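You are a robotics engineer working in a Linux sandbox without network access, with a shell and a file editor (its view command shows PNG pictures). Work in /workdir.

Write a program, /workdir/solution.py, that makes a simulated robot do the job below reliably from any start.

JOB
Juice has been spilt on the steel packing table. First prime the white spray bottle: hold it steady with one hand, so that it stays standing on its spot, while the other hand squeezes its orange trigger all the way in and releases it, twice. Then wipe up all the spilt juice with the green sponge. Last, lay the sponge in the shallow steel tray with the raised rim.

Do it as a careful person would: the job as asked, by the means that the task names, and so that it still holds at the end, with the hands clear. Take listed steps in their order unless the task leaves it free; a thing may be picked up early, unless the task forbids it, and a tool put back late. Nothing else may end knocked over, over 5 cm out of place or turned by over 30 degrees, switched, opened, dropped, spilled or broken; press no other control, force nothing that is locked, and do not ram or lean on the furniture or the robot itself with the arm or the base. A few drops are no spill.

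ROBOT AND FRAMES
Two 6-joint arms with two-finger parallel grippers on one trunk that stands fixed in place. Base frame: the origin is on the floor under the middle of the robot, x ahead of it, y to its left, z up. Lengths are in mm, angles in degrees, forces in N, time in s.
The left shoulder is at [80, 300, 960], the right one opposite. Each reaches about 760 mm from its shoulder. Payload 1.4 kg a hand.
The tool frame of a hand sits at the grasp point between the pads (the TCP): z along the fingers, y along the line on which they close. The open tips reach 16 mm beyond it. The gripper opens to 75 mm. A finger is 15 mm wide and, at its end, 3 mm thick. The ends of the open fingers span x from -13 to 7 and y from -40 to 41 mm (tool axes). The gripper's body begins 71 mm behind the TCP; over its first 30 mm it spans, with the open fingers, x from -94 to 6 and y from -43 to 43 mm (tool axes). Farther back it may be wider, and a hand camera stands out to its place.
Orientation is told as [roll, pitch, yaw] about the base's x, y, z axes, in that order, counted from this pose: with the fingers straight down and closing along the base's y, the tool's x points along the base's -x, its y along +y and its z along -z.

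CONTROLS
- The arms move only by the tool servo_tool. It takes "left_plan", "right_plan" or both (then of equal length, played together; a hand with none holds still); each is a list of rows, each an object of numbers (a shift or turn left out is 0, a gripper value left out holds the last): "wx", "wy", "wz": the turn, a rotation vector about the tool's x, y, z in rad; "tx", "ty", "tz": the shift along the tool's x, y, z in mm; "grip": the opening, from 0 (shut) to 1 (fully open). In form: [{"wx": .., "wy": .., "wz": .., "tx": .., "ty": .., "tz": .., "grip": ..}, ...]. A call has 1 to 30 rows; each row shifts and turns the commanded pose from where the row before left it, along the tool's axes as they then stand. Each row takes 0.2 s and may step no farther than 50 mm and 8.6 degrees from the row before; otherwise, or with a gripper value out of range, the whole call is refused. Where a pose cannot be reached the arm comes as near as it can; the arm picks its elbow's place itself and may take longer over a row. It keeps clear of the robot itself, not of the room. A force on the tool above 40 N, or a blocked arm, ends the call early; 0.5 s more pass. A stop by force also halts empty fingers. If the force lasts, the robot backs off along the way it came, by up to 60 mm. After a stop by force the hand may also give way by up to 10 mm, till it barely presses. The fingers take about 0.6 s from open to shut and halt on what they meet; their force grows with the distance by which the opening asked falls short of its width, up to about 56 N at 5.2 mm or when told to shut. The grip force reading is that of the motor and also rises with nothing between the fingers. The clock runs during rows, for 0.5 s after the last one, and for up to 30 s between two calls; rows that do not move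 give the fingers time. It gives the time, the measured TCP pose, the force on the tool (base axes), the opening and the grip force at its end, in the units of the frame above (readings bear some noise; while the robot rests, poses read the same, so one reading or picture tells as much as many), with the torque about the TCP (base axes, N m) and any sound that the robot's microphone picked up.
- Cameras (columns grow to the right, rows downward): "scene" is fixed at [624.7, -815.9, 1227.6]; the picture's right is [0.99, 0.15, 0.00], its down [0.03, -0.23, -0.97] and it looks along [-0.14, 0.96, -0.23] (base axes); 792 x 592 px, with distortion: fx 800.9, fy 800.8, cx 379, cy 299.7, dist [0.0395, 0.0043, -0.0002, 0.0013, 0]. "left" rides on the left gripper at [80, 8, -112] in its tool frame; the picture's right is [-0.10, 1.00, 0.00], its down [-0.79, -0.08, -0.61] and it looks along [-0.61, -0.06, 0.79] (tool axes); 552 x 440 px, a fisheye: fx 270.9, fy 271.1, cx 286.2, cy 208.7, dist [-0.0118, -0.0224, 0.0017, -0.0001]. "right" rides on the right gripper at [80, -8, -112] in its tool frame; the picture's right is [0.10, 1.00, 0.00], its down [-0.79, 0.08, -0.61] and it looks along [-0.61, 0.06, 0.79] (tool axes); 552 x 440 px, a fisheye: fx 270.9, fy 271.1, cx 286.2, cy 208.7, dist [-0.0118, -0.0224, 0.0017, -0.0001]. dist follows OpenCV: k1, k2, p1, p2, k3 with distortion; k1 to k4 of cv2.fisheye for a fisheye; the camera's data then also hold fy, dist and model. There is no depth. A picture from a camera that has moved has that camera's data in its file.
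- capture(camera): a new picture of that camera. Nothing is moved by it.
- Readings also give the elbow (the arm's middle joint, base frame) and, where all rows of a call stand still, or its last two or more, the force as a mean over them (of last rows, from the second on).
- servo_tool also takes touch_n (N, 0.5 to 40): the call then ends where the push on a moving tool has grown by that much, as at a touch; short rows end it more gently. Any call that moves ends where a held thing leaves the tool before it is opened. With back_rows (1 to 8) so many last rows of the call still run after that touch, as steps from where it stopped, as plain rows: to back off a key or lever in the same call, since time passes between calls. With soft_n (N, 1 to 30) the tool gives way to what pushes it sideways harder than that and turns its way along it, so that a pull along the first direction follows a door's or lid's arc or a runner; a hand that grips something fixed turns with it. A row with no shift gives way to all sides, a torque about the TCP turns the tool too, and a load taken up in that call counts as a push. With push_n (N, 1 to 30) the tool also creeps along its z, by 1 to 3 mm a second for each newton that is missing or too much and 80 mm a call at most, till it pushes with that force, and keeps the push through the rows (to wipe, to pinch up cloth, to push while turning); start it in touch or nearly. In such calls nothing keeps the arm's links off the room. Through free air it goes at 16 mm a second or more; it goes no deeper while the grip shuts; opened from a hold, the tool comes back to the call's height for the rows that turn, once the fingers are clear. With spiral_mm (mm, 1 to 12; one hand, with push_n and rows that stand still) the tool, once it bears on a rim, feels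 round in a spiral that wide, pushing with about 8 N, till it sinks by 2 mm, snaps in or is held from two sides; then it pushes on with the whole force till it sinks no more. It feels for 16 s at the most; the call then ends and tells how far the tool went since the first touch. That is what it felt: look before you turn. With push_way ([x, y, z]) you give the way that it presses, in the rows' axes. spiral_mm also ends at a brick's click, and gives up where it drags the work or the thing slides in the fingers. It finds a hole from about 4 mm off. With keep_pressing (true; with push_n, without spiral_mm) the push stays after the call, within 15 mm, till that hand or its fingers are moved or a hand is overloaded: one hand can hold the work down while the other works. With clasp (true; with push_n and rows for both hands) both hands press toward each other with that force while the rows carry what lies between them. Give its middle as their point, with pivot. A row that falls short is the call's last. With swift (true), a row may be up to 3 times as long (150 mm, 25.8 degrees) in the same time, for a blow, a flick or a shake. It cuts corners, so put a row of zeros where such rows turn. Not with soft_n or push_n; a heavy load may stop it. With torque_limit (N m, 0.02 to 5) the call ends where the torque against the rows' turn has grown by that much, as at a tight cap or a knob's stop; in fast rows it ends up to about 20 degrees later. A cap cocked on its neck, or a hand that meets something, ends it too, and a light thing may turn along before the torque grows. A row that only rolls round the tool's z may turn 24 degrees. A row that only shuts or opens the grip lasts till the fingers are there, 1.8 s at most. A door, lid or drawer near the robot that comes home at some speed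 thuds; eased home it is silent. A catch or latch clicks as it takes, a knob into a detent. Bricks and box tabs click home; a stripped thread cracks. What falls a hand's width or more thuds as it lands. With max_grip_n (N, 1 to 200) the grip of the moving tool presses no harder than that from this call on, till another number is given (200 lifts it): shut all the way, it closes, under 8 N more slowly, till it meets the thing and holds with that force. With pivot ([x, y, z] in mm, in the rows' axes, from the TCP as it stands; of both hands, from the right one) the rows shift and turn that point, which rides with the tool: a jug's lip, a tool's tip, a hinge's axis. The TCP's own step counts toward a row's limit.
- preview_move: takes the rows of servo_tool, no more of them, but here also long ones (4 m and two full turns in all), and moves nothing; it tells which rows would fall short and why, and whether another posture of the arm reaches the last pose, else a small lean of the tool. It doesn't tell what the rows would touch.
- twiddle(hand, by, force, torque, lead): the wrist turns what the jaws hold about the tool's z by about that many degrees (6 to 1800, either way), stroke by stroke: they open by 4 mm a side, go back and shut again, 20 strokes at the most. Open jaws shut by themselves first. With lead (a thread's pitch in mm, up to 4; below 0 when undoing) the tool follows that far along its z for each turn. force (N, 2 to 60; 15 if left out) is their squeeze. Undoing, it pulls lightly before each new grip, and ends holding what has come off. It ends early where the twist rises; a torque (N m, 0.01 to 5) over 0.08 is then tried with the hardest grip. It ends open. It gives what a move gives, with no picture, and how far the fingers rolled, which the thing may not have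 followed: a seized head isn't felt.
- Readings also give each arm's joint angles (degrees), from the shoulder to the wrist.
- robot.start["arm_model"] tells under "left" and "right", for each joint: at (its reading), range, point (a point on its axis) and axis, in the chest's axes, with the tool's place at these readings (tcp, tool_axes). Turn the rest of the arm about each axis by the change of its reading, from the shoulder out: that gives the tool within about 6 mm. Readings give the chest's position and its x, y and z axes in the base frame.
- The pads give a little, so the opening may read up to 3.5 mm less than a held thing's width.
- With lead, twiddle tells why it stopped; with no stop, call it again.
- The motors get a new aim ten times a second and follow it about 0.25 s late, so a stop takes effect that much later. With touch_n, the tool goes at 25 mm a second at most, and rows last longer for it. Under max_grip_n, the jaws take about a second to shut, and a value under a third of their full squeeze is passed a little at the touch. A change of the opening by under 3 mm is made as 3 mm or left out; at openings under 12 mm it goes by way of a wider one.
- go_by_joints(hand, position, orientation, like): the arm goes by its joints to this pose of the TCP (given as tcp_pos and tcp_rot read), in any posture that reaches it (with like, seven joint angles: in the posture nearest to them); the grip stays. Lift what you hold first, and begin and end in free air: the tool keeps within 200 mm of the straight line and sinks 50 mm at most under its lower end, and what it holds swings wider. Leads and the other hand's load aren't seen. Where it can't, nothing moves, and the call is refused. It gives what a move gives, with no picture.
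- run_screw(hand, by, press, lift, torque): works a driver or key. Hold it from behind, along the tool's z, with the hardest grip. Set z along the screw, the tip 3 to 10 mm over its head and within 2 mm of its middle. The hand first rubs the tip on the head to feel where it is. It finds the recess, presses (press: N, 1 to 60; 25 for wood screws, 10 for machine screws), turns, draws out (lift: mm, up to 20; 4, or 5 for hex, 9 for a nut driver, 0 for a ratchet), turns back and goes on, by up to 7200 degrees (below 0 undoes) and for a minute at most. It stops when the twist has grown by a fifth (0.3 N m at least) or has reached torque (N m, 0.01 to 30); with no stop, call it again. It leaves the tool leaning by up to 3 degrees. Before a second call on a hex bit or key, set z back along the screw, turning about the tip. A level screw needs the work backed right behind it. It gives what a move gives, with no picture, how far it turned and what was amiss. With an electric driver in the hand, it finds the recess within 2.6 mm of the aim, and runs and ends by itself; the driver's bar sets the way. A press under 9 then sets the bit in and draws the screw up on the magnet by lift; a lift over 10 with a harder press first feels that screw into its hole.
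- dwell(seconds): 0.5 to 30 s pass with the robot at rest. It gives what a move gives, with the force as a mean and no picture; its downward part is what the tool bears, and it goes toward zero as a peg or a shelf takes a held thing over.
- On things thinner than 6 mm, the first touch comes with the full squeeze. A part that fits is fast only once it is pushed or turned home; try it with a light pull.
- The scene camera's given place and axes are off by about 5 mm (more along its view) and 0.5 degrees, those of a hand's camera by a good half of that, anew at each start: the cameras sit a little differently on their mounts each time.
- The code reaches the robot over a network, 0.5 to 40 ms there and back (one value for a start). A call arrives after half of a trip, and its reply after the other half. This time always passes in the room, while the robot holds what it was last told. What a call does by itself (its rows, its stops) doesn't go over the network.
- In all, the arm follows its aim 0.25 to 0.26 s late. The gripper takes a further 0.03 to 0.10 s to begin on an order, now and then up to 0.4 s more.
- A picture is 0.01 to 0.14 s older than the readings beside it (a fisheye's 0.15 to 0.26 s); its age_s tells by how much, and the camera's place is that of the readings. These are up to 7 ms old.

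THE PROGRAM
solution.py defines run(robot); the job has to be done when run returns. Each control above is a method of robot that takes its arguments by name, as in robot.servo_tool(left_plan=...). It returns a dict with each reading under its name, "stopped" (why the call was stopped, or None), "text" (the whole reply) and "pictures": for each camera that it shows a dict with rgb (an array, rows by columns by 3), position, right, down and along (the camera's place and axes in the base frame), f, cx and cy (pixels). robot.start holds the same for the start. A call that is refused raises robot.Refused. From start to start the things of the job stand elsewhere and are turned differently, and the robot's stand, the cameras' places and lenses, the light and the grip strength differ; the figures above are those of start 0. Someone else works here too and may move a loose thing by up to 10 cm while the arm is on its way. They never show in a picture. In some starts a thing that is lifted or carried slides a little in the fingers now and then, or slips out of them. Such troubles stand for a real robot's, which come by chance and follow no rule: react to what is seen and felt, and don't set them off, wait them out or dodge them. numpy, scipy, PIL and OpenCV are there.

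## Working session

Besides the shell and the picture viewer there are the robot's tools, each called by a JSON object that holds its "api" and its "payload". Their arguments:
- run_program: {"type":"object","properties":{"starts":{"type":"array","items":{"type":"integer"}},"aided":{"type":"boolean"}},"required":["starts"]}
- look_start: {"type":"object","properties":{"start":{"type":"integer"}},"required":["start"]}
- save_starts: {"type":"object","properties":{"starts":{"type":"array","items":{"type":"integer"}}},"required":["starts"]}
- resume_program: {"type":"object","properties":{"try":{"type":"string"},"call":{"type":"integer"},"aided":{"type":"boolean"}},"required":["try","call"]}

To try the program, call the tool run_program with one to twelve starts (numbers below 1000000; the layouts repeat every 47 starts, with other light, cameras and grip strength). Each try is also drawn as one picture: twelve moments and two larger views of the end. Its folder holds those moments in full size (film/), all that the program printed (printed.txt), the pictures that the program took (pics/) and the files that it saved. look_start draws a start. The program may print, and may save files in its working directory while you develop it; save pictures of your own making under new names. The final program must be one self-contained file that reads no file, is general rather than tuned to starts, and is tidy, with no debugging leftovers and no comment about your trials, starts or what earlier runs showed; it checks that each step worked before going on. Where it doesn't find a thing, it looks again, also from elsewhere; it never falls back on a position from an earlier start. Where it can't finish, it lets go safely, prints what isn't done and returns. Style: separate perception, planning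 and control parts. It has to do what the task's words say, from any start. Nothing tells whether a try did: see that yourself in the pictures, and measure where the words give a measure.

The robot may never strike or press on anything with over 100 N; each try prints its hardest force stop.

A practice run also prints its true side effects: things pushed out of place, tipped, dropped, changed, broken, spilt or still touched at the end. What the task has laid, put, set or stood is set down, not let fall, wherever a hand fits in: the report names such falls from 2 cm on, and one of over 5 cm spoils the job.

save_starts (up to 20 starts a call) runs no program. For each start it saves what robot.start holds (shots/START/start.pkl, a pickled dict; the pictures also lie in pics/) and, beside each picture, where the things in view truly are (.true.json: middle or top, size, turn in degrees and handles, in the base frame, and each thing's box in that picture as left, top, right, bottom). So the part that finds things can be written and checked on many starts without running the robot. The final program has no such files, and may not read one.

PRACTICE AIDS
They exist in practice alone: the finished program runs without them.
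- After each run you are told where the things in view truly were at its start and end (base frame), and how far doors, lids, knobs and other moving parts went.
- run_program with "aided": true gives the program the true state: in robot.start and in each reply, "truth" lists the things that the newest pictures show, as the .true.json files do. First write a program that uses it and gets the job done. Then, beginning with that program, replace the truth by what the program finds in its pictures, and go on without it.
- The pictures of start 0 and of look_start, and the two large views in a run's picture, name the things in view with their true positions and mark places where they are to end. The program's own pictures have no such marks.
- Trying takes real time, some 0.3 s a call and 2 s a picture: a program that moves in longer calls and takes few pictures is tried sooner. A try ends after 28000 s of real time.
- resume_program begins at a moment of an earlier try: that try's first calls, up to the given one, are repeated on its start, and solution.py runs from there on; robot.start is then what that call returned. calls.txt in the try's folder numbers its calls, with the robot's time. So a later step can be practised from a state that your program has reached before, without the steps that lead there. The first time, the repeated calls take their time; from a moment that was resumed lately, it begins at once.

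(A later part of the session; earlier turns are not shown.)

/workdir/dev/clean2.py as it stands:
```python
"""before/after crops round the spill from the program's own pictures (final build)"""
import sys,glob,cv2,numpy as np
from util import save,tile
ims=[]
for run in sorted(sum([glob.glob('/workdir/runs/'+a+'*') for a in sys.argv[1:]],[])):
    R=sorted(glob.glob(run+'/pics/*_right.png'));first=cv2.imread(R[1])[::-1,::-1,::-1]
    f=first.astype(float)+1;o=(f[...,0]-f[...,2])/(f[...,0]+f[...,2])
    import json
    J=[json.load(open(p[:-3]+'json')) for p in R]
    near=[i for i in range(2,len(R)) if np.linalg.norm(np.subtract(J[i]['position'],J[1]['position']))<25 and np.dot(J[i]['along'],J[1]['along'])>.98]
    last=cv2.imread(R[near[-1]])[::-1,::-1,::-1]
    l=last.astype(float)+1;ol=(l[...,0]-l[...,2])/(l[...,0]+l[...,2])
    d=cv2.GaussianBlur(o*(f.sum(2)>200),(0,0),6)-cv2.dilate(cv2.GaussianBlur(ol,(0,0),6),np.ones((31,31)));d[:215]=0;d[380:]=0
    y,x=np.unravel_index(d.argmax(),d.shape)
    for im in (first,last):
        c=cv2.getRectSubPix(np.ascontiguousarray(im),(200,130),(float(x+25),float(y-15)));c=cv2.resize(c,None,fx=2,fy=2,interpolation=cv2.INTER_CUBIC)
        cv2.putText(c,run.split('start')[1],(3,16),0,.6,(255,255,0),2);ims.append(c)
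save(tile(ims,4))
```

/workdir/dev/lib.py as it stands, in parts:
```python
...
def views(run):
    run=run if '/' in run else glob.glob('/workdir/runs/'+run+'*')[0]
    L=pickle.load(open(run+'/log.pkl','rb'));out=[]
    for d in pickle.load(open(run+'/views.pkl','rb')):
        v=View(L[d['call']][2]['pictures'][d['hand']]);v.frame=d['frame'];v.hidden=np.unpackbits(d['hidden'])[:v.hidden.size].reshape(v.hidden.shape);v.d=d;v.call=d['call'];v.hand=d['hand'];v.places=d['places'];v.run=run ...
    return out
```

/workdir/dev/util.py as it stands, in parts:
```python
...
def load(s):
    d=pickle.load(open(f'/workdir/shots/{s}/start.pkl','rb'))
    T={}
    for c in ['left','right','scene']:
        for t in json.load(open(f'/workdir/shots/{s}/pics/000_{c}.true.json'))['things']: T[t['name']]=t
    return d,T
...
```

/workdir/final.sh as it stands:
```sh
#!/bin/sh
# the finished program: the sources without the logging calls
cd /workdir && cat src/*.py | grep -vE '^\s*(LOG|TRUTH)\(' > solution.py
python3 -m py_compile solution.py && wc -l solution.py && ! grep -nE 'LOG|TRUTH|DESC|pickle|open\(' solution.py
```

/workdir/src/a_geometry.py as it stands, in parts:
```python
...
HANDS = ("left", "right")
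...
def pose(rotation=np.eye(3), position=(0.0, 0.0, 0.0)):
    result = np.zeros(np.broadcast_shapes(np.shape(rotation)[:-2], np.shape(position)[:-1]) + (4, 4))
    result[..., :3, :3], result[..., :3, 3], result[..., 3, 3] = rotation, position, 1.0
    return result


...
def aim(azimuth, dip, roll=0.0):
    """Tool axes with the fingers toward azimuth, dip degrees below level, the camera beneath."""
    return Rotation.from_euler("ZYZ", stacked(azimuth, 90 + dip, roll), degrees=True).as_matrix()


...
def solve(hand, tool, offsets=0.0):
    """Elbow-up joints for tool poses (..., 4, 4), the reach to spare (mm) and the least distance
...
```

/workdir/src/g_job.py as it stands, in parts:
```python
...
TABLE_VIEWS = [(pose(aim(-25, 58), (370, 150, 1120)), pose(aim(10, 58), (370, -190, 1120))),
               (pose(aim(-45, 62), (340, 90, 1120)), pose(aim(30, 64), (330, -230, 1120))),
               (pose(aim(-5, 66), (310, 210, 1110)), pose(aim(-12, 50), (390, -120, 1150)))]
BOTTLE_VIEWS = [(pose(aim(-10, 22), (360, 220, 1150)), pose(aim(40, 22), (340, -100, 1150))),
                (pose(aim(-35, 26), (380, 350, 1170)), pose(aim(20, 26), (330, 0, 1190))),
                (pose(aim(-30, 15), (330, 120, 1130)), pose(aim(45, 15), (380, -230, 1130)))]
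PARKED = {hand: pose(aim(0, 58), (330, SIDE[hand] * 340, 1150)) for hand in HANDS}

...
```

{"api": "resume_program", "payload": {"try": "031_start365", "call": 64}}

```text
start 365: the program ran to its end; ended at 81 s after 0 calls; force stops 0; side effects: table spray is still touched; table spray trigger is still touched; picture: runs/033_start365/film.png
truly, at the start (base frame, mm): spray bottle middle [599.0, 90.0, 1035.0], turned 20.0 degrees; third spray bottle trigger middle [564.0, 78.0, 1125.0], turned to -0.0 degrees (shut 0.0, open 20.0); sponge middle [430.0, 80.0, 915.0]; shallow steel tray middle [579.0, -243.0, 911.0], turned -165.0 degrees; label scale print button middle [561.0, -538.0, 919.0], slid to -0.0 (shut 0.0, open 3.0); label scale tare button middle [561.0, -572.0, 919.0], slid to -0.0 (shut 0.0, open 3.0); label scale middle [671.0, -480.0, 909.0], turned -90.0 degrees; label scale pan middle [695.0, -480.0, 929.0], slid to 0.2 (shut 0.0, open 9.0)
truly, at the end (base frame, mm): spray bottle middle [598.0, 91.0, 1036.0], turned 20.0 degrees; third spray bottle trigger middle [574.0, 81.0, 1127.0], turned to 20.0 degrees (shut 0.0, open 20.0); sponge middle [430.0, 80.0, 915.0]; shallow steel tray middle [579.0, -243.0, 911.0], turned -165.0 degrees; bag sealer bar middle [713.0, -27.0, 1019.0], turned to 22.0 degrees (shut 0.0, open 22.0); granola pouch middle [994.0, 120.0, 995.0], turned -90.0 degrees; granola pouch middle [994.0, 5.0, 995.0], turned -90.0 degrees; stopcock middle [973.0, 270.0, 1140.0], turned to 0.0 degrees (shut 90.0, open 0.0); granola pouch middle [994.0, -110.0, 995.0], turned -90.0 degrees
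truly, parts that move: third spray bottle trigger turns from 0 (shut) to 20 (open) degrees: -0 at the start, -0 to 20 on the way, 20 at the end; label scale print button slides from 0 (shut) to 3 (open) mm: -0 at the start, -0 to -0 on the way, -0 at the end; label scale tare button slides from 0 (shut) to 3 (open) mm: -0 at the start, -0 to -0 on the way, -0 at the end; label scale pan slides from 0 (shut) to 9 (open) mm: 0.2 at the start, 0.2 to 0.2 on the way, 0.2 at the end; bag sealer bar turns from 0 (shut) to 22 (open) degrees: 22 at the start, 22 to 22 on the way, 22 at the end; stopcock turns from 90 (shut) to 0 (open) degrees: 0 at the start, 0 to 0 on the way, 0 at the end
None
time_s: 81.0
left_tcp_pos: [615.6, 86.6, 1085.8]
left_ft_force: [2.2, 0.5, -1.5]
left_mean force: [2.8, 0.41, -0.76]
left_width: 54.3
left_finger_force: 43.0
left_joint angles: [5.8, 40.3, 0.0, 78.7, -41.8, 27.4, 23.7]
right_tcp_pos: [586.7, 84.6, 1085.5]
right_ft_force: [-5.9, -1.4, -0.7]
right_mean force: [-7.2, -2.3, 0.15]
right_width: 45.9
right_finger_force: 17.9
right_joint angles: [22.3, 61.8, 0.0, 52.3, -59.8, 27.9, 26.3]
left joints allow a turn about the tool's z of: [140.0, -90.0]
```

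{"api": "resume_program", "payload": {"try": "031_start365", "call": 76}}

```text
start 365: the program ran to its end; ended at 94 s after 0 calls; force stops 0; side effects: table spray is still touched; table spray trigger is still touched; picture: runs/034_start365/film.png
truly, at the start (base frame, mm): spray bottle middle [599.0, 90.0, 1035.0], turned 20.0 degrees; third spray bottle trigger middle [564.0, 78.0, 1125.0], turned to -0.0 degrees (shut 0.0, open 20.0); sponge middle [430.0, 80.0, 915.0]; shallow steel tray middle [579.0, -243.0, 911.0], turned -165.0 degrees; label scale print button middle [561.0, -538.0, 919.0], slid to -0.0 (shut 0.0, open 3.0); label scale tare button middle [561.0, -572.0, 919.0], slid to -0.0 (shut 0.0, open 3.0); label scale middle [671.0, -480.0, 909.0], turned -90.0 degrees; label scale pan middle [695.0, -480.0, 929.0], slid to 0.2 (shut 0.0, open 9.0)
truly, at the end (base frame, mm): spray bottle middle [596.0, 93.0, 1036.0], turned 22.0 degrees; third spray bottle trigger middle [572.0, 83.0, 1127.0], turned to 20.0 degrees (shut 0.0, open 20.0); sponge middle [430.0, 80.0, 915.0]; shallow steel tray middle [579.0, -243.0, 911.0], turned -165.0 degrees; bag sealer bar middle [713.0, -27.0, 1019.0], turned to 22.0 degrees (shut 0.0, open 22.0); granola pouch middle [994.0, 120.0, 995.0], turned -90.0 degrees; granola pouch middle [994.0, 5.0, 995.0], turned -90.0 degrees; stopcock middle [973.0, 270.0, 1140.0], turned to 0.0 degrees (shut 90.0, open 0.0); granola pouch middle [994.0, -110.0, 995.0], turned -90.0 degrees
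truly, parts that move: third spray bottle trigger turns from 0 (shut) to 20 (open) degrees: -0 at the start, -0 to 20 on the way, 20 at the end; label scale print button slides from 0 (shut) to 3 (open) mm: -0 at the start, -0 to -0 on the way, -0 at the end; label scale tare button slides from 0 (shut) to 3 (open) mm: -0 at the start, -0 to -0 on the way, -0 at the end; label scale pan slides from 0 (shut) to 9 (open) mm: 0.2 at the start, 0.2 to 0.2 on the way, 0.2 at the end; bag sealer bar turns from 0 (shut) to 22 (open) degrees: 22 at the start, 22 to 22 on the way, 22 at the end; stopcock turns from 90 (shut) to 0 (open) degrees: 0 at the start, 0 to 0 on the way, 0 at the end
None
time_s: 94.3
left_tcp_pos: [613.8, 88.4, 1090.6]
left_ft_force: [-0.6, 0.5, -0.8]
left_mean force: [-0.47, 0.29, 0.07]
left_width: 55.8
left_finger_force: 46.6
left_joint angles: [5.6, 39.7, 0.0, 77.6, -38.6, 26.8, 24.5]
right_tcp_pos: [584.7, 85.5, 1087.2]
right_ft_force: [1.7, 0.4, -0.1]
right_mean force: [1.29, -0.18, 0.77]
right_width: 44.4
right_finger_force: 17.8
right_joint angles: [22.4, 61.8, 0.0, 52.3, -60.4, 27.7, 26.5]
left joints allow a turn about the tool's z of: [140.0, -90.0]
```

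```bash
cd /workdir && cp old/solution_final_030.py solution.py && wc -l solution.py
```

```text
2027 solution.py
```

```bash
cd /workdir/dev && export OMP_NUM_THREADS=1 OPENBLAS_NUM_THREADS=1 && cat > t60.py <<'E'
from lib import *
for h in HANDS: print('parked',h,np.degrees(solve(h,PARKED[h])[0]))
for n,V in (('table',TABLE_VIEWS),('bottle',BOTTLE_VIEWS)):
    for p in V: print(n,*[np.degrees(solve(h,t)[0]) for h,t in zip(HANDS,p)])
for dip in (54,50,46): print(dip,np.degrees(solve('left',pose(aim(0,dip),(330,340,1150)))[0]), np.degrees(solve('left',pose(aim(0,dip),(330,340,1140)))[0]))
O=[]
for f in sorted(glob.glob('/workdir/runs/02[0-9]*/views.pkl')):
    try: s=pickle.load(open(f,'rb'))[-1]['state']
    except Exception as e: continue
    O+=[s[:6],s[6:12]]
O=np.degrees(O);print(len(O),'\nsd',O.std(0),'\nmin',O.min(0),'\nmax',O.max(0))
E
python3 t60.py; sed -n 95,178p ../src/a_geometry.py
```

```text
parked left [-10.3  -7.5  73.1  82.8  84.5  -8.8]
parked right [-10.3  -7.5  73.1  82.8  84.5  -8.8]
table [26.   3.1 71.3 73.6 90.5  0.8] [21.3  0.1 74.3 74.1 95.9  9.6]
table [35.8  9.2 62.9 80.3 85.7 -8.1] [ 12.5  -4.1  76.1  83.   82.4 -15.9]
table [21.5 -6.2 80.1 83.  96.6 15.1] [ 37.1  15.4  50.1  85.7 119.1  41.5]
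bottle [ 18.8 -33.6 113.7  32.1  98.2   3.3] [ 32.6 -26.8 110.8  28.2  83.1  -2.8]
bottle [-30.3  -9.5  85.3  63.7  35.2 -43.7] [ 60.   -2.2  78.   46.7 125.3  20.2]
bottle [ 36.8 -37.2 126.1  16.2  96.6   1.8] [ -9.4 -26.3 118.7  22.4  38.2 -19.9]
54 [-10.9 -11.5  78.2  77.8  83.6  -8.9] [-10.9 -12.9  82.   75.4  83.6  -8.9]
50 [-11.5 -15.4  83.1  72.9  82.6  -8.9] [-11.5 -16.7  86.7  70.6  82.6  -8.9]
46 [-12.1 -19.2  87.9  67.9  81.6  -8.8] [-12.1 -20.5  91.4  65.7  81.6  -8.8]
144 
sd [0.5 1.1 0.9 2.1 1.5 2.1] 
min [-1.3 -3.9 -1.5 -6.5 -3.9 -5. ] 
max [1.9 3.1 3.7 5.2 5.1 4.6]


def aim(azimuth, dip, roll=0.0):
    """Tool axes with the fingers toward azimuth, dip degrees below level, the camera beneath."""
    return Rotation.from_euler("ZYZ", stacked(azimuth, 90 + dip, roll), degrees=True).as_matrix()


def gap(first, second):
    """How far two poses are apart, in mm and in degrees."""
    cosine = (np.trace(first[:3, :3].T @ second[:3, :3]) - 1) / 2
    return np.linalg.norm(first[:3, 3] - second[:3, 3]), math.degrees(math.acos(np.clip(cosine, -1, 1)))


def difference(first, second):
    """The shift and the turn (base axes, about its origin) that take the second pose to the first."""
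    return np.r_[first[:3, 3] - second[:3, 3], turn_vector(first[:3, :3] @ second[:3, :3].T)]


def nudged(frame, change):
    return pose(turn(change[3:]) @ frame[:3, :3], frame[:3, 3] + change[:3])


def between(first, second, share):
    return nudged(first, share * difference(second, first))


def slope(function, point):
    value = function(point)
    return np.column_stack([(function(point + step) - value) / 1e-5 for step in 1e-5 * np.eye(len(point))])


def forward(hand, joints):
    """Tool poses and the points shoulder, elbow, wrist bend and wrist motor for joints (..., 6)."""
    side = SIDE[hand]
    q = np.moveaxis(np.asarray(joints, float), -1, 0)[..., None]
    azimuth = -side * q[0]
    out = np.concatenate([np.cos(azimuth), np.sin(azimuth), 0 * azimuth], -1)
    across = np.concatenate([-np.sin(azimuth), np.cos(azimuth), 0 * azimuth], -1)

    def leaning(angle):
        return np.sin(angle) * out + np.cos(angle) * UP

    shoulder = np.array([TURRET_X, side * TURRET_Y, SHOULDER_Z]) + SHOULDER_OUT * out
    elbow = shoulder + UPPER_ARM * leaning(q[1])
    bend = elbow + FOREARM * leaning(q[1] + q[2] - FOREARM_CRANK)
    link, back = leaning(q[1] + q[2] + q[3]), leaning(q[1] + q[2] + q[3] - math.pi / 2)
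    wrist = bend + WRIST_LINK * link
    swing, roll = side * (q[4] - math.pi / 2), -side * q[5]
    z = np.cos(swing) * link + np.sin(swing) * across
    level_y = np.cos(swing) * across - np.sin(swing) * link
    x = -np.cos(roll) * back + np.sin(roll) * level_y
    y = np.cos(roll) * level_y + np.sin(roll) * back
    tool = np.zeros(wrist.shape[:-1] + (4, 4))
    tool[..., :3, :3] = np.stack([x, y, z], -1)
    tool[..., :3, 3] = wrist - tool[..., :3, :3] @ WRIST_IN_TOOL
    tool[..., 3, 3] = 1.0
    return tool, np.stack([shoulder, elbow, bend, wrist + 62.0 * back], -2)


def solve(hand, tool, offsets=0.0):
    """Elbow-up joints for tool poses (..., 4, 4), the reach to spare (mm) and the least distance
    to a joint's limit (degrees), if the joints stand offsets beyond their readings."""
    side = SIDE[hand]
    x, z = tool[..., :3, 0], tool[..., :3, 2]
    wrist = tool[..., :3, 3] + tool[..., :3, :3] @ WRIST_IN_TOOL - [TURRET_X, side * TURRET_Y, SHOULDER_Z]
    azimuth = np.arctan2(wrist[..., 1], wrist[..., 0])
    cos, sin = np.cos(azimuth), np.sin(azimuth)
    pitch = (np.arctan2(z[..., 0] * cos + z[..., 1] * sin, z[..., 2]) + 1.0) % (2 * math.pi) - 1.0
    swing = np.arcsin(np.clip(z[..., 1] * cos - z[..., 0] * sin, -1, 1))
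    x_out, x_across = x[..., 0] * cos + x[..., 1] * sin, x[..., 1] * cos - x[..., 0] * sin
    x_link = x_out * np.sin(pitch) + x[..., 2] * np.cos(pitch)
    roll = np.arctan2(x_across * np.cos(swing) - x_link * np.sin(swing),
                      x_out * np.cos(pitch) - x[..., 2] * np.sin(pitch))
    out = np.hypot(wrist[..., 0], wrist[..., 1]) - SHOULDER_OUT - WRIST_LINK * np.sin(pitch)
    high = wrist[..., 2] - WRIST_LINK * np.cos(pitch)
    span = np.hypot(out, high)
    fold = np.arccos(np.clip((span ** 2 - UPPER_ARM ** 2 - FOREARM ** 2) / (2 * UPPER_ARM * FOREARM), -1, 1))
    lift = np.arctan2(out, high) - np.arctan2(FOREARM * np.sin(fold), UPPER_ARM + FOREARM * np.cos(fold))
    elbow = fold + FOREARM_CRANK
    joints = np.stack([-side * azimuth, lift, elbow, pitch - lift - elbow,
                       math.pi / 2 + side * swing, -side * roll], -1)
    room = np.degrees(np.minimum(joints - offsets - JOINT_LOW, JOINT_HIGH - joints + offsets).min(-1))
    return joints, UPPER_ARM + FOREARM - span, room
```

```bash
cd /workdir && sed -i 's/PARKED = {hand: pose(aim(0, 58)/PARKED = {hand: pose(aim(0, 50)/' src/g_job.py && ./final.sh && diff solution.py old/solution_final_030.py; grep -nE '^\s*#' solution.py | grep -v '====' | cut -c1-170; awk 'length>120' solution.py | wc -l
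```

```text
2027 solution.py
1634c1634
< PARKED = {hand: pose(aim(0, 50), (330, SIDE[hand] * 340, 1150)) for hand in HANDS}
---
> PARKED = {hand: pose(aim(0, 58), (330, SIDE[hand] * 340, 1150)) for hand in HANDS}
25:# GEOMETRY: poses and the arms' kinematics (mm; poses are 4 x 4 matrices)
181:# SHAPES: the things and the hand, each in its own frame
187:# The bottle's x axis points along its nozzle. Rows: height, half width, half thickness.
266:# Points on the surfaces of the things that are carried.
290:# The bag sealer beside the bottle; its x axis runs from the hinge to the raised handle.
301:# The open fingers in the tool frame, from three cross sections each.
347:# PERCEPTION
430:# ----- the room's straight edges tell how a camera is truly turned -----
481:# ----- fitting a shape's outline to the pictures -----
608:# ----- finding the things anywhere on the table -----
823:# ----- keeping track of the arms and the things -----
1029:# PLANNING
1135:# ----- grasps on the bottle, in its frame -----
1343:# ----- the sponge -----
1443:# ----- ways through free air -----
1496:# CONTROL
1502:    # How far each joint's aim has to lead before the joint overcomes its friction.
1504:    # The elbow is never aimed quite straight, from where it might fold the wrong way.
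1624:# THE JOB
1627:# Poses for the left and the right hand from which to look, in the order in which they are tried.
2023:    # The resting sponge may hide some juice, so the last two steps are gone over again once it is away.
0
```

{"api": "run_program", "payload": {"starts": [371,372,373,374,375,376,377,378,379,380,381,382], "aided": false}}

```text
start 371: the program ran to its end; ended at 543 s after 367 calls; force stops 0; side effects: none; picture: runs/035_start371/film.png
truly, at the start (base frame, mm): spray bottle middle [821.0, 183.0, 1035.0], turned 179.0 degrees; third spray bottle trigger middle [857.0, 182.0, 1125.0], turned to -0.0 degrees (shut 0.0, open 20.0); sponge middle [480.0, 130.0, 915.0]; shallow steel tray middle [618.0, -201.0, 911.0], turned -2.0 degrees; label scale print button middle [596.0, -488.0, 919.0], slid to -0.0 (shut 0.0, open 3.0); label scale tare button middle [596.0, -522.0, 919.0], slid to -0.0 (shut 0.0, open 3.0); label scale middle [706.0, -430.0, 909.0], turned -90.0 degrees; label scale pan middle [730.0, -430.0, 929.0], slid to 0.2 (shut 0.0, open 9.0)
truly, at the end (base frame, mm): spray bottle middle [815.0, 178.0, 1036.0], turned 170.0 degrees; third spray bottle trigger middle [852.0, 177.0, 1126.0], turned to -0.0 degrees (shut 0.0, open 20.0); sponge middle [617.0, -192.0, 919.0]; shallow steel tray middle [618.0, -201.0, 911.0], turned -2.0 degrees; bag sealer bar middle [763.0, 23.0, 1019.0], turned to 22.0 degrees (shut 0.0, open 22.0); label scale print button middle [596.0, -488.0, 919.0], slid to -0.0 (shut 0.0, open 3.0)
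truly, parts that move: third spray bottle trigger turns from 0 (shut) to 20 (open) degrees: -0 at the start, -0 to 20 on the way, -0 at the end; label scale print button slides from 0 (shut) to 3 (open) mm: -0 at the start, -0 to -0 on the way, -0 at the end; label scale tare button slides from 0 (shut) to 3 (open) mm: -0 at the start, -0 to -0 on the way, -0 at the end; label scale pan slides from 0 (shut) to 9 (open) mm: 0.2 at the start, 0.2 to 0.2 on the way, 0.2 at the end; bag sealer bar turns from 0 (shut) to 22 (open) degrees: 22 at the start, 22 to 22 on the way, 22 at the end; stopcock turns from 90 (shut) to 0 (open) degrees: 0 at the start, 0 to 0 on the way, 0 at the end
The two hands cannot both get at the bottle as it stands; for the priming it is moved by 163 mm and turned by 30 degrees.
Done.

start 372: the program ran to its end; ended at 263 s after 161 calls; force stops 0; side effects: none; picture: runs/035_start372/film.png
truly, at the start (base frame, mm): spray bottle middle [644.0, 120.0, 1035.0], turned -119.0 degrees; third spray bottle trigger middle [662.0, 152.0, 1125.0], turned to -0.0 degrees (shut 0.0, open 20.0); sponge middle [480.0, 80.0, 915.0]; shallow steel tray middle [558.0, -260.0, 911.0], turned 171.0 degrees; label scale print button middle [534.0, -538.0, 919.0], slid to -0.0 (shut 0.0, open 3.0); label scale tare button middle [534.0, -572.0, 919.0], slid to -0.0 (shut 0.0, open 3.0); label scale middle [644.0, -480.0, 909.0], turned -90.0 degrees; label scale pan middle [668.0, -480.0, 929.0], slid to 0.2 (shut 0.0, open 9.0)
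truly, at the end (base frame, mm): spray bottle middle [644.0, 120.0, 1035.0], turned -119.0 degrees; third spray bottle trigger middle [661.0, 153.0, 1125.0], turned to -0.0 degrees (shut 0.0, open 20.0); sponge middle [561.0, -261.0, 919.0]; shallow steel tray middle [558.0, -260.0, 911.0], turned 171.0 degrees; label scale print button middle [534.0, -538.0, 919.0], slid to -0.0 (shut 0.0, open 3.0); bag sealer bar middle [763.0, -27.0, 1019.0], turned to 22.0 degrees (shut 0.0, open 22.0)
truly, parts that move: third spray bottle trigger turns from 0 (shut) to 20 (open) degrees: -0 at the start, -0 to 20 on the way, -0 at the end; label scale print button slides from 0 (shut) to 3 (open) mm: -0 at the start, -0 to -0 on the way, -0 at the end; label scale tare button slides from 0 (shut) to 3 (open) mm: -0 at the start, -0 to -0 on the way, -0 at the end; label scale pan slides from 0 (shut) to 9 (open) mm: 0.2 at the start, 0.2 to 0.2 on the way, 0.2 at the end; bag sealer bar turns from 0 (shut) to 22 (open) degrees: 22 at the start, 22 to 22 on the way, 22 at the end; stopcock turns from 90 (shut) to 0 (open) degrees: 0 at the start, 0 to 0 on the way, 0 at the end
Done.

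start 373: the program ran to its end; ended at 261 s after 161 calls; force stops 0; side effects: none; picture: runs/035_start373/film.png
truly, at the start (base frame, mm): spray bottle middle [622.0, 168.0, 1035.0], turned 29.0 degrees; third spray bottle trigger middle [590.0, 150.0, 1125.0], turned to -0.0 degrees (shut 0.0, open 20.0); sponge middle [480.0, 130.0, 915.0]; shallow steel tray middle [512.0, -207.0, 911.0], turned 12.0 degrees; label scale print button middle [601.0, -488.0, 919.0], slid to -0.0 (shut 0.0, open 3.0); label scale tare button middle [601.0, -522.0, 919.0], slid to -0.0 (shut 0.0, open 3.0); label scale middle [711.0, -430.0, 909.0], turned -90.0 degrees
truly, at the end (base frame, mm): spray bottle middle [620.0, 168.0, 1035.0], turned 29.0 degrees; third spray bottle trigger middle [588.0, 150.0, 1125.0], turned to -0.0 degrees (shut 0.0, open 20.0); sponge middle [513.0, -205.0, 919.0]; shallow steel tray middle [512.0, -207.0, 911.0], turned 12.0 degrees; bag sealer bar middle [763.0, 23.0, 1019.0], turned to 22.0 degrees (shut 0.0, open 22.0); label scale print button middle [601.0, -488.0, 919.0], slid to -0.0 (shut 0.0, open 3.0)
truly, parts that move: third spray bottle trigger turns from 0 (shut) to 20 (open) degrees: -0 at the start, -0 to 20 on the way, -0 at the end; label scale print button slides from 0 (shut) to 3 (open) mm: -0 at the start, -0 to -0 on the way, -0 at the end; label scale tare button slides from 0 (shut) to 3 (open) mm: -0 at the start, -0 to -0 on the way, -0 at the end; bag sealer bar turns from 0 (shut) to 22 (open) degrees: 22 at the start, 22 to 22 on the way, 22 at the end; stopcock turns from 90 (shut) to 0 (open) degrees: 0 at the start, 0 to 0 on the way, 0 at the end; label scale pan slides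 from 0 (shut) to 9 (open) mm: 0.2 at the start, 0.2 to 0.2 on the way, 0.2 at the end
Done.

start 374: the program ran to its end; ended at 270 s after 173 calls; force stops 0; side effects: none; picture: runs/035_start374/film.png
truly, at the start (base frame, mm): spray bottle middle [602.0, 189.0, 1035.0], turned 170.0 degrees; third spray bottle trigger middle [638.0, 182.0, 1125.0], turned to -0.0 degrees (shut 0.0, open 20.0); sponge middle [480.0, 130.0, 915.0]; shallow steel tray middle [581.0, -189.0, 911.0], turned 162.0 degrees; label scale print button middle [612.0, -488.0, 919.0], slid to -0.0 (shut 0.0, open 3.0); label scale tare button middle [612.0, -522.0, 919.0], slid to -0.0 (shut 0.0, open 3.0); label scale middle [722.0, -430.0, 909.0], turned -90.0 degrees
truly, at the end (base frame, mm): spray bottle middle [606.0, 185.0, 1035.0], turned 171.0 degrees; third spray bottle trigger middle [642.0, 180.0, 1125.0], turned to -0.0 degrees (shut 0.0, open 20.0); sponge middle [580.0, -180.0, 919.0]; shallow steel tray middle [581.0, -189.0, 911.0], turned 161.0 degrees; bag sealer bar middle [763.0, 23.0, 1019.0], turned to 22.0 degrees (shut 0.0, open 22.0); label scale print button middle [612.0, -488.0, 919.0], slid to -0.0 (shut 0.0, open 3.0)
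truly, parts that move: third spray bottle trigger turns from 0 (shut) to 20 (open) degrees: -0 at the start, -0 to 20 on the way, -0 at the end; label scale print button slides from 0 (shut) to 3 (open) mm: -0 at the start, -0 to -0 on the way, -0 at the end; label scale tare button slides from 0 (shut) to 3 (open) mm: -0 at the start, -0 to -0 on the way, -0 at the end; bag sealer bar turns from 0 (shut) to 22 (open) degrees: 22 at the start, 22 to 22 on the way, 22 at the end; stopcock turns from 90 (shut) to 0 (open) degrees: 0 at the start, 0 to 0 on the way, 0 at the end; label scale pan slides from 0 (shut) to 9 (open) mm: 0.2 at the start, 0.2 to 0.2 on the way, 0.2 at the end
Done.

start 375: the program ran to its end; ended at 291 s after 186 calls; force stops 0; side effects: none; picture: runs/035_start375/film.png
truly, at the start (base frame, mm): spray bottle middle [608.0, 135.0, 1035.0], turned -85.0 degrees; third spray bottle trigger middle [605.0, 172.0, 1125.0], turned to -0.0 degrees (shut 0.0, open 20.0); sponge middle [480.0, 130.0, 915.0]; shallow steel tray middle [636.0, -176.0, 911.0], turned -4.0 degrees; label scale print button middle [596.0, -488.0, 919.0], slid to -0.0 (shut 0.0, open 3.0); label scale tare button middle [596.0, -522.0, 919.0], slid to -0.0 (shut 0.0, open 3.0); label scale middle [706.0, -430.0, 909.0], turned -90.0 degrees; label scale pan middle [730.0, -430.0, 929.0], slid to 0.2 (shut 0.0, open 9.0)
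truly, at the end (base frame, mm): spray bottle middle [609.0, 135.0, 1035.0], turned -83.0 degrees; third spray bottle trigger middle [604.0, 171.0, 1125.0], turned to -0.0 degrees (shut 0.0, open 20.0); sponge middle [634.0, -168.0, 919.0]; shallow steel tray middle [636.0, -176.0, 911.0], turned -4.0 degrees; bag sealer bar middle [763.0, 23.0, 1019.0], turned to 22.0 degrees (shut 0.0, open 22.0); label scale print button middle [596.0, -488.0, 919.0], slid to -0.0 (shut 0.0, open 3.0)
truly, parts that move: third spray bottle trigger turns from 0 (shut) to 20 (open) degrees: -0 at the start, -0 to 20 on the way, -0 at the end; label scale print button slides from 0 (shut) to 3 (open) mm: -0 at the start, -0 to -0 on the way, -0 at the end; label scale tare button slides from 0 (shut) to 3 (open) mm: -0 at the start, -0 to -0 on the way, -0 at the end; label scale pan slides from 0 (shut) to 9 (open) mm: 0.2 at the start, 0.2 to 0.2 on the way, 0.2 at the end; bag sealer bar turns from 0 (shut) to 22 (open) degrees: 22 at the start, 22 to 22 on the way, 22 at the end; stopcock turns from 90 (shut) to 0 (open) degrees: 0 at the start, 0 to 0 on the way, 0 at the end
Done.

start 376: the program ran to its end; ended at 389 s after 258 calls; force stops 0; side effects: none; picture: runs/035_start376/film.png
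truly, at the start (base frame, mm): spray bottle middle [696.0, 127.0, 1035.0], turned -60.0 degrees; third spray bottle trigger middle [678.0, 159.0, 1125.0], turned to -0.0 degrees (shut 0.0, open 20.0); sponge middle [480.0, 180.0, 915.0]; shallow steel tray middle [595.0, -175.0, 911.0], turned 1.0 degrees; label scale print button middle [605.0, -438.0, 919.0], slid to -0.0 (shut 0.0, open 3.0); label scale tare button middle [605.0, -472.0, 919.0], slid to -0.0 (shut 0.0, open 3.0); label scale middle [715.0, -380.0, 909.0], turned -90.0 degrees; rye loaf middle [548.0, -650.0, 937.0], turned 20.0 degrees; label scale pan middle [739.0, -380.0, 929.0], slid to 0.2 (shut 0.0, open 9.0)
truly, at the end (base frame, mm): spray bottle middle [693.0, 135.0, 1035.0], turned -62.0 degrees; third spray bottle trigger middle [676.0, 167.0, 1125.0], turned to -0.0 degrees (shut 0.0, open 20.0); sponge middle [594.0, -172.0, 919.0]; shallow steel tray middle [595.0, -175.0, 911.0], turned 1.0 degrees; label scale print button middle [605.0, -438.0, 919.0], slid to -0.0 (shut 0.0, open 3.0); bag sealer bar middle [763.0, 73.0, 1019.0], turned to 22.0 degrees (shut 0.0, open 22.0); label scale tare button middle [605.0, -472.0, 919.0], slid to -0.0 (shut 0.0, open 3.0); label scale middle [715.0, -380.0, 909.0], turned -90.0 degrees
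truly, parts that move: third spray bottle trigger turns from 0 (shut) to 20 (open) degrees: -0 at the start, -0 to 20 on the way, -0 at the end; label scale print button slides from 0 (shut) to 3 (open) mm: -0 at the start, -0 to -0 on the way, -0 at the end; label scale tare button slides from 0 (shut) to 3 (open) mm: -0 at the start, -0 to -0 on the way, -0 at the end; label scale pan slides from 0 (shut) to 9 (open) mm: 0.2 at the start, 0.2 to 0.2 on the way, 0.2 at the end; bag sealer bar turns from 0 (shut) to 22 (open) degrees: 22 at the start, 22 to 22 on the way, 22 at the end; stopcock turns from 90 (shut) to 0 (open) degrees: 0 at the start, 0 to 0 on the way, 0 at the end
The two hands cannot both get at the bottle as it stands; for the priming it is moved by 0 mm and turned by 60 degrees.
Done.

start 377: the program ran to its end; ended at 538 s after 372 calls; force stops 0; side effects: none; picture: runs/035_start377/film.png
truly, at the start (base frame, mm): spray bottle middle [821.0, 216.0, 1035.0], turned -172.0 degrees; third spray bottle trigger middle [858.0, 222.0, 1125.0], turned to -0.0 degrees (shut 0.0, open 20.0); sponge middle [480.0, 130.0, 915.0]; shallow steel tray middle [549.0, -190.0, 911.0], turned 176.0 degrees; label scale print button middle [606.0, -488.0, 919.0], slid to -0.0 (shut 0.0, open 3.0); label scale tare button middle [606.0, -522.0, 919.0], slid to -0.0 (shut 0.0, open 3.0); label scale middle [716.0, -430.0, 909.0], turned -90.0 degrees
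truly, at the end (base frame, mm): spray bottle middle [825.0, 217.0, 1035.0], turned 176.0 degrees; third spray bottle trigger middle [862.0, 215.0, 1125.0], turned to -0.0 degrees (shut 0.0, open 20.0); sponge middle [554.0, -193.0, 919.0]; shallow steel tray middle [549.0, -190.0, 911.0], turned 177.0 degrees; bag sealer bar middle [763.0, 23.0, 1019.0], turned to 22.0 degrees (shut 0.0, open 22.0); label scale print button middle [606.0, -488.0, 919.0], slid to -0.0 (shut 0.0, open 3.0)
truly, parts that move: third spray bottle trigger turns from 0 (shut) to 20 (open) degrees: -0 at the start, -0 to 20 on the way, -0 at the end; label scale print button slides from 0 (shut) to 3 (open) mm: -0 at the start, -0 to -0 on the way, -0 at the end; label scale tare button slides from 0 (shut) to 3 (open) mm: -0 at the start, -0 to -0 on the way, -0 at the end; bag sealer bar turns from 0 (shut) to 22 (open) degrees: 22 at the start, 22 to 22 on the way, 22 at the end; stopcock turns from 90 (shut) to 0 (open) degrees: 0 at the start, 0 to 0 on the way, 0 at the end; label scale pan slides from 0 (shut) to 9 (open) mm: 0.2 at the start, 0.2 to 0.2 on the way, 0.2 at the end
The two hands cannot both get at the bottle as it stands; for the priming it is moved by 152 mm and turned by 30 degrees.
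priming the bottle: the bottle is not where it was
leaving the bottle on its spot: the left hand did not get to the bottle
Done.

start 378: the program ran to its end; ended at 264 s after 170 calls; force stops 0; side effects: none; picture: runs/035_start378/film.png
truly, at the start (base frame, mm): spray bottle middle [604.0, 131.0, 1035.0], turned 10.0 degrees; third spray bottle trigger middle [567.0, 124.0, 1125.0], turned to -0.0 degrees (shut 0.0, open 20.0); sponge middle [480.0, 80.0, 915.0]; shallow steel tray middle [631.0, -234.0, 911.0], turned 176.0 degrees; label scale print button middle [614.0, -538.0, 919.0], slid to -0.0 (shut 0.0, open 3.0); label scale tare button middle [614.0, -572.0, 919.0], slid to -0.0 (shut 0.0, open 3.0)
truly, at the end (base frame, mm): spray bottle middle [602.0, 130.0, 1035.0], turned 12.0 degrees; third spray bottle trigger middle [566.0, 123.0, 1125.0], turned to -0.0 degrees (shut 0.0, open 20.0); sponge middle [628.0, -228.0, 919.0]; shallow steel tray middle [631.0, -234.0, 911.0], turned 176.0 degrees; bag sealer bar middle [763.0, -27.0, 1019.0], turned to 22.0 degrees (shut 0.0, open 22.0)
truly, parts that move: third spray bottle trigger turns from 0 (shut) to 20 (open) degrees: -0 at the start, -0 to 20 on the way, -0 at the end; label scale print button slides from 0 (shut) to 3 (open) mm: -0 at the start, -0 to -0 on the way, -0 at the end; label scale tare button slides from 0 (shut) to 3 (open) mm: -0 at the start, -0 to -0 on the way, -0 at the end; bag sealer bar turns from 0 (shut) to 22 (open) degrees: 22 at the start, 22 to 22 on the way, 22 at the end; label scale pan slides from 0 (shut) to 9 (open) mm: 0.2 at the start, 0.2 to 0.2 on the way, 0.2 at the end
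Done.

start 379: the program ran to its end; ended at 366 s after 246 calls; force stops 0; side effects: none; picture: runs/035_start379/film.png
truly, at the start (base frame, mm): spray bottle middle [651.0, 142.0, 1035.0], turned -140.0 degrees; third spray bottle trigger middle [679.0, 165.0, 1125.0], turned to -0.0 degrees (shut 0.0, open 20.0); sponge middle [430.0, 130.0, 915.0]; shallow steel tray middle [529.0, -197.0, 911.0], turned -1.0 degrees; label scale print button middle [562.0, -488.0, 919.0], slid to -0.0 (shut 0.0, open 3.0); label scale tare button middle [562.0, -522.0, 919.0], slid to -0.0 (shut 0.0, open 3.0); label scale middle [672.0, -430.0, 909.0], turned -90.0 degrees; label scale pan middle [696.0, -430.0, 929.0], slid to 0.2 (shut 0.0, open 9.0); bag sealer bar middle [713.0, 23.0, 1019.0], turned to 22.0 degrees (shut 0.0, open 22.0); rye loaf middle [505.0, -700.0, 937.0], turned 20.0 degrees
truly, at the end (base frame, mm): spray bottle middle [650.0, 152.0, 1035.0], turned -130.0 degrees; third spray bottle trigger middle [674.0, 180.0, 1125.0], turned to -0.0 degrees (shut 0.0, open 20.0); sponge middle [530.0, -196.0, 919.0]; shallow steel tray middle [529.0, -197.0, 911.0], turned -1.0 degrees; bag sealer bar middle [713.0, 23.0, 1019.0], turned to 22.0 degrees (shut 0.0, open 22.0); label scale print button middle [562.0, -488.0, 919.0], slid to -0.0 (shut 0.0, open 3.0); label scale tare button middle [562.0, -522.0, 919.0], slid to -0.0 (shut 0.0, open 3.0); label scale middle [672.0, -430.0, 909.0], turned -90.0 degrees; label scale pan middle [696.0, -430.0, 929.0], slid to 0.2 (shut 0.0, open 9.0)
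truly, parts that move: third spray bottle trigger turns from 0 (shut) to 20 (open) degrees: -0 at the start, -0 to 20 on the way, -0 at the end; label scale print button slides from 0 (shut) to 3 (open) mm: -0 at the start, -0 to -0 on the way, -0 at the end; label scale tare button slides from 0 (shut) to 3 (open) mm: -0 at the start, -0 to -0 on the way, -0 at the end; label scale pan slides from 0 (shut) to 9 (open) mm: 0.2 at the start, 0.2 to 0.2 on the way, 0.2 at the end; bag sealer bar turns from 0 (shut) to 22 (open) degrees: 22 at the start, 22 to 22 on the way, 22 at the end; stopcock turns from 90 (shut) to 0 (open) degrees: 0 at the start, 0 to 0 on the way, 0 at the end
The two hands cannot both get at the bottle as it stands; for the priming it is moved by 0 mm and turned by 30 degrees.
Done.

start 380: the program ran to its end; ended at 270 s after 170 calls; force stops 0; side effects: none; picture: runs/035_start380/film.png
truly, at the start (base frame, mm): spray bottle middle [545.0, 195.0, 1035.0], turned 112.0 degrees; third spray bottle trigger middle [558.0, 161.0, 1125.0], turned to -0.0 degrees (shut 0.0, open 20.0); sponge middle [430.0, 180.0, 915.0]; shallow steel tray middle [568.0, -160.0, 911.0], turned 136.0 degrees; label scale print button middle [517.0, -471.0, 919.0], slid to -0.0 (shut 0.0, open 3.0); label scale tare button middle [517.0, -505.0, 919.0], slid to -0.0 (shut 0.0, open 3.0); label scale middle [627.0, -413.0, 909.0], turned -90.0 degrees; label scale pan middle [651.0, -413.0, 929.0], slid to 0.2 (shut 0.0, open 9.0); rye loaf middle [460.0, -683.0, 937.0], turned 20.0 degrees
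truly, at the end (base frame, mm): spray bottle middle [545.0, 195.0, 1035.0], turned 112.0 degrees; third spray bottle trigger middle [559.0, 161.0, 1125.0], turned to -0.0 degrees (shut 0.0, open 20.0); sponge middle [572.0, -156.0, 919.0]; shallow steel tray middle [568.0, -160.0, 911.0], turned 136.0 degrees; bag sealer bar middle [713.0, 73.0, 1019.0], turned to 22.0 degrees (shut 0.0, open 22.0); label scale print button middle [517.0, -471.0, 919.0], slid to -0.0 (shut 0.0, open 3.0); label scale middle [627.0, -413.0, 909.0], turned -90.0 degrees; label scale tare button middle [517.0, -505.0, 919.0], slid to -0.0 (shut 0.0, open 3.0); label scale pan middle [651.0, -413.0, 929.0], slid to 0.2 (shut 0.0, open 9.0)
truly, parts that move: third spray bottle trigger turns from 0 (shut) to 20 (open) degrees: -0 at the start, -0 to 20 on the way, -0 at the end; label scale print button slides from 0 (shut) to 3 (open) mm: -0 at the start, -0 to -0 on the way, -0 at the end; label scale tare button slides from 0 (shut) to 3 (open) mm: -0 at the start, -0 to -0 on the way, -0 at the end; label scale pan slides from 0 (shut) to 9 (open) mm: 0.2 at the start, 0.2 to 0.2 on the way, 0.2 at the end; bag sealer bar turns from 0 (shut) to 22 (open) degrees: 22 at the start, 22 to 22 on the way, 22 at the end
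Done.

start 381: the program ran to its end; ended at 399 s after 276 calls; force stops 0; side effects: none; picture: runs/035_start381/film.png
truly, at the start (base frame, mm): spray bottle middle [665.0, 195.0, 1035.0], turned 146.0 degrees; third spray bottle trigger middle [696.0, 174.0, 1125.0], turned to -0.0 degrees (shut 0.0, open 20.0); sponge middle [530.0, 180.0, 915.0]; shallow steel tray middle [576.0, -115.0, 911.0], turned 1.0 degrees; label scale print button middle [594.0, -438.0, 919.0], slid to -0.0 (shut 0.0, open 3.0); label scale tare button middle [594.0, -472.0, 919.0], slid to -0.0 (shut 0.0, open 3.0); label scale middle [704.0, -380.0, 909.0], turned -90.0 degrees; label scale pan middle [728.0, -380.0, 929.0], slid to 0.2 (shut 0.0, open 9.0); rye loaf middle [537.0, -650.0, 937.0], turned 20.0 degrees
truly, at the end (base frame, mm): spray bottle middle [661.0, 196.0, 1035.0], turned 147.0 degrees; third spray bottle trigger middle [692.0, 176.0, 1125.0], turned to -0.0 degrees (shut 0.0, open 20.0); sponge middle [576.0, -112.0, 919.0]; shallow steel tray middle [576.0, -115.0, 911.0], turned 1.0 degrees; label scale print button middle [594.0, -438.0, 919.0], slid to -0.0 (shut 0.0, open 3.0); label scale tare button middle [594.0, -472.0, 919.0], slid to -0.0 (shut 0.0, open 3.0); label scale middle [704.0, -380.0, 909.0], turned -90.0 degrees; label scale pan middle [728.0, -380.0, 929.0], slid to 0.2 (shut 0.0, open 9.0)
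truly, parts that move: third spray bottle trigger turns from 0 (shut) to 20 (open) degrees: -0 at the start, -0 to 20 on the way, -0 at the end; label scale print button slides from 0 (shut) to 3 (open) mm: -0 at the start, -0 to -0 on the way, -0 at the end; label scale tare button slides from 0 (shut) to 3 (open) mm: -0 at the start, -0 to -0 on the way, -0 at the end; label scale pan slides from 0 (shut) to 9 (open) mm: 0.2 at the start, 0.2 to 0.2 on the way, 0.2 at the end; bag sealer bar turns from 0 (shut) to 22 (open) degrees: 22 at the start, 22 to 22 on the way, 22 at the end; stopcock turns from 90 (shut) to 0 (open) degrees: 0 at the start, 0 to 0 on the way, 0 at the end
The two hands cannot both get at the bottle as it stands; for the priming it is moved by 0 mm and turned by 75 degrees.
Done.

start 382: the program ran to its end; ended at 279 s after 184 calls; force stops 0; side effects: none; picture: runs/035_start382/film.png
truly, at the start (base frame, mm): spray bottle middle [635.0, 149.0, 1035.0], turned -172.0 degrees; third spray bottle trigger middle [672.0, 154.0, 1125.0], turned to -0.0 degrees (shut 0.0, open 20.0); sponge middle [480.0, 130.0, 915.0]; shallow steel tray middle [533.0, -191.0, 911.0], turned 164.0 degrees; label scale print button middle [594.0, -488.0, 919.0], slid to -0.0 (shut 0.0, open 3.0); label scale tare button middle [594.0, -522.0, 919.0], slid to -0.0 (shut 0.0, open 3.0); label scale middle [704.0, -430.0, 909.0], turned -90.0 degrees; label scale pan middle [728.0, -430.0, 929.0], slid to 0.2 (shut 0.0, open 9.0)
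truly, at the end (base frame, mm): spray bottle middle [635.0, 152.0, 1035.0], turned -168.0 degrees; third spray bottle trigger middle [671.0, 160.0, 1125.0], turned to -0.0 degrees (shut 0.0, open 20.0); sponge middle [541.0, -193.0, 919.0]; shallow steel tray middle [533.0, -191.0, 911.0], turned 164.0 degrees; bag sealer bar middle [763.0, 23.0, 1019.0], turned to 22.0 degrees (shut 0.0, open 22.0); label scale print button middle [594.0, -488.0, 919.0], slid to -0.0 (shut 0.0, open 3.0); label scale tare button middle [594.0, -522.0, 919.0], slid to -0.0 (shut 0.0, open 3.0)
truly, parts that move: third spray bottle trigger turns from 0 (shut) to 20 (open) degrees: -0 at the start, -0 to 20 on the way, -0 at the end; label scale print button slides from 0 (shut) to 3 (open) mm: -0 at the start, -0 to -0 on the way, -0 at the end; label scale tare button slides from 0 (shut) to 3 (open) mm: -0 at the start, -0 to -0 on the way, -0 at the end; label scale pan slides from 0 (shut) to 9 (open) mm: 0.2 at the start, 0.2 to 0.2 on the way, 0.2 at the end; bag sealer bar turns from 0 (shut) to 22 (open) degrees: 22 at the start, 22 to 22 on the way, 22 at the end; stopcock turns from 90 (shut) to 0 (open) degrees: 0 at the start, 0 to 0 on the way, 0 at the end
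Done.
```

```bash
cd /workdir && cp solution.py old/solution_final_035.py && cd dev && python3 clean2.py 035
```

```text
(no output)
```

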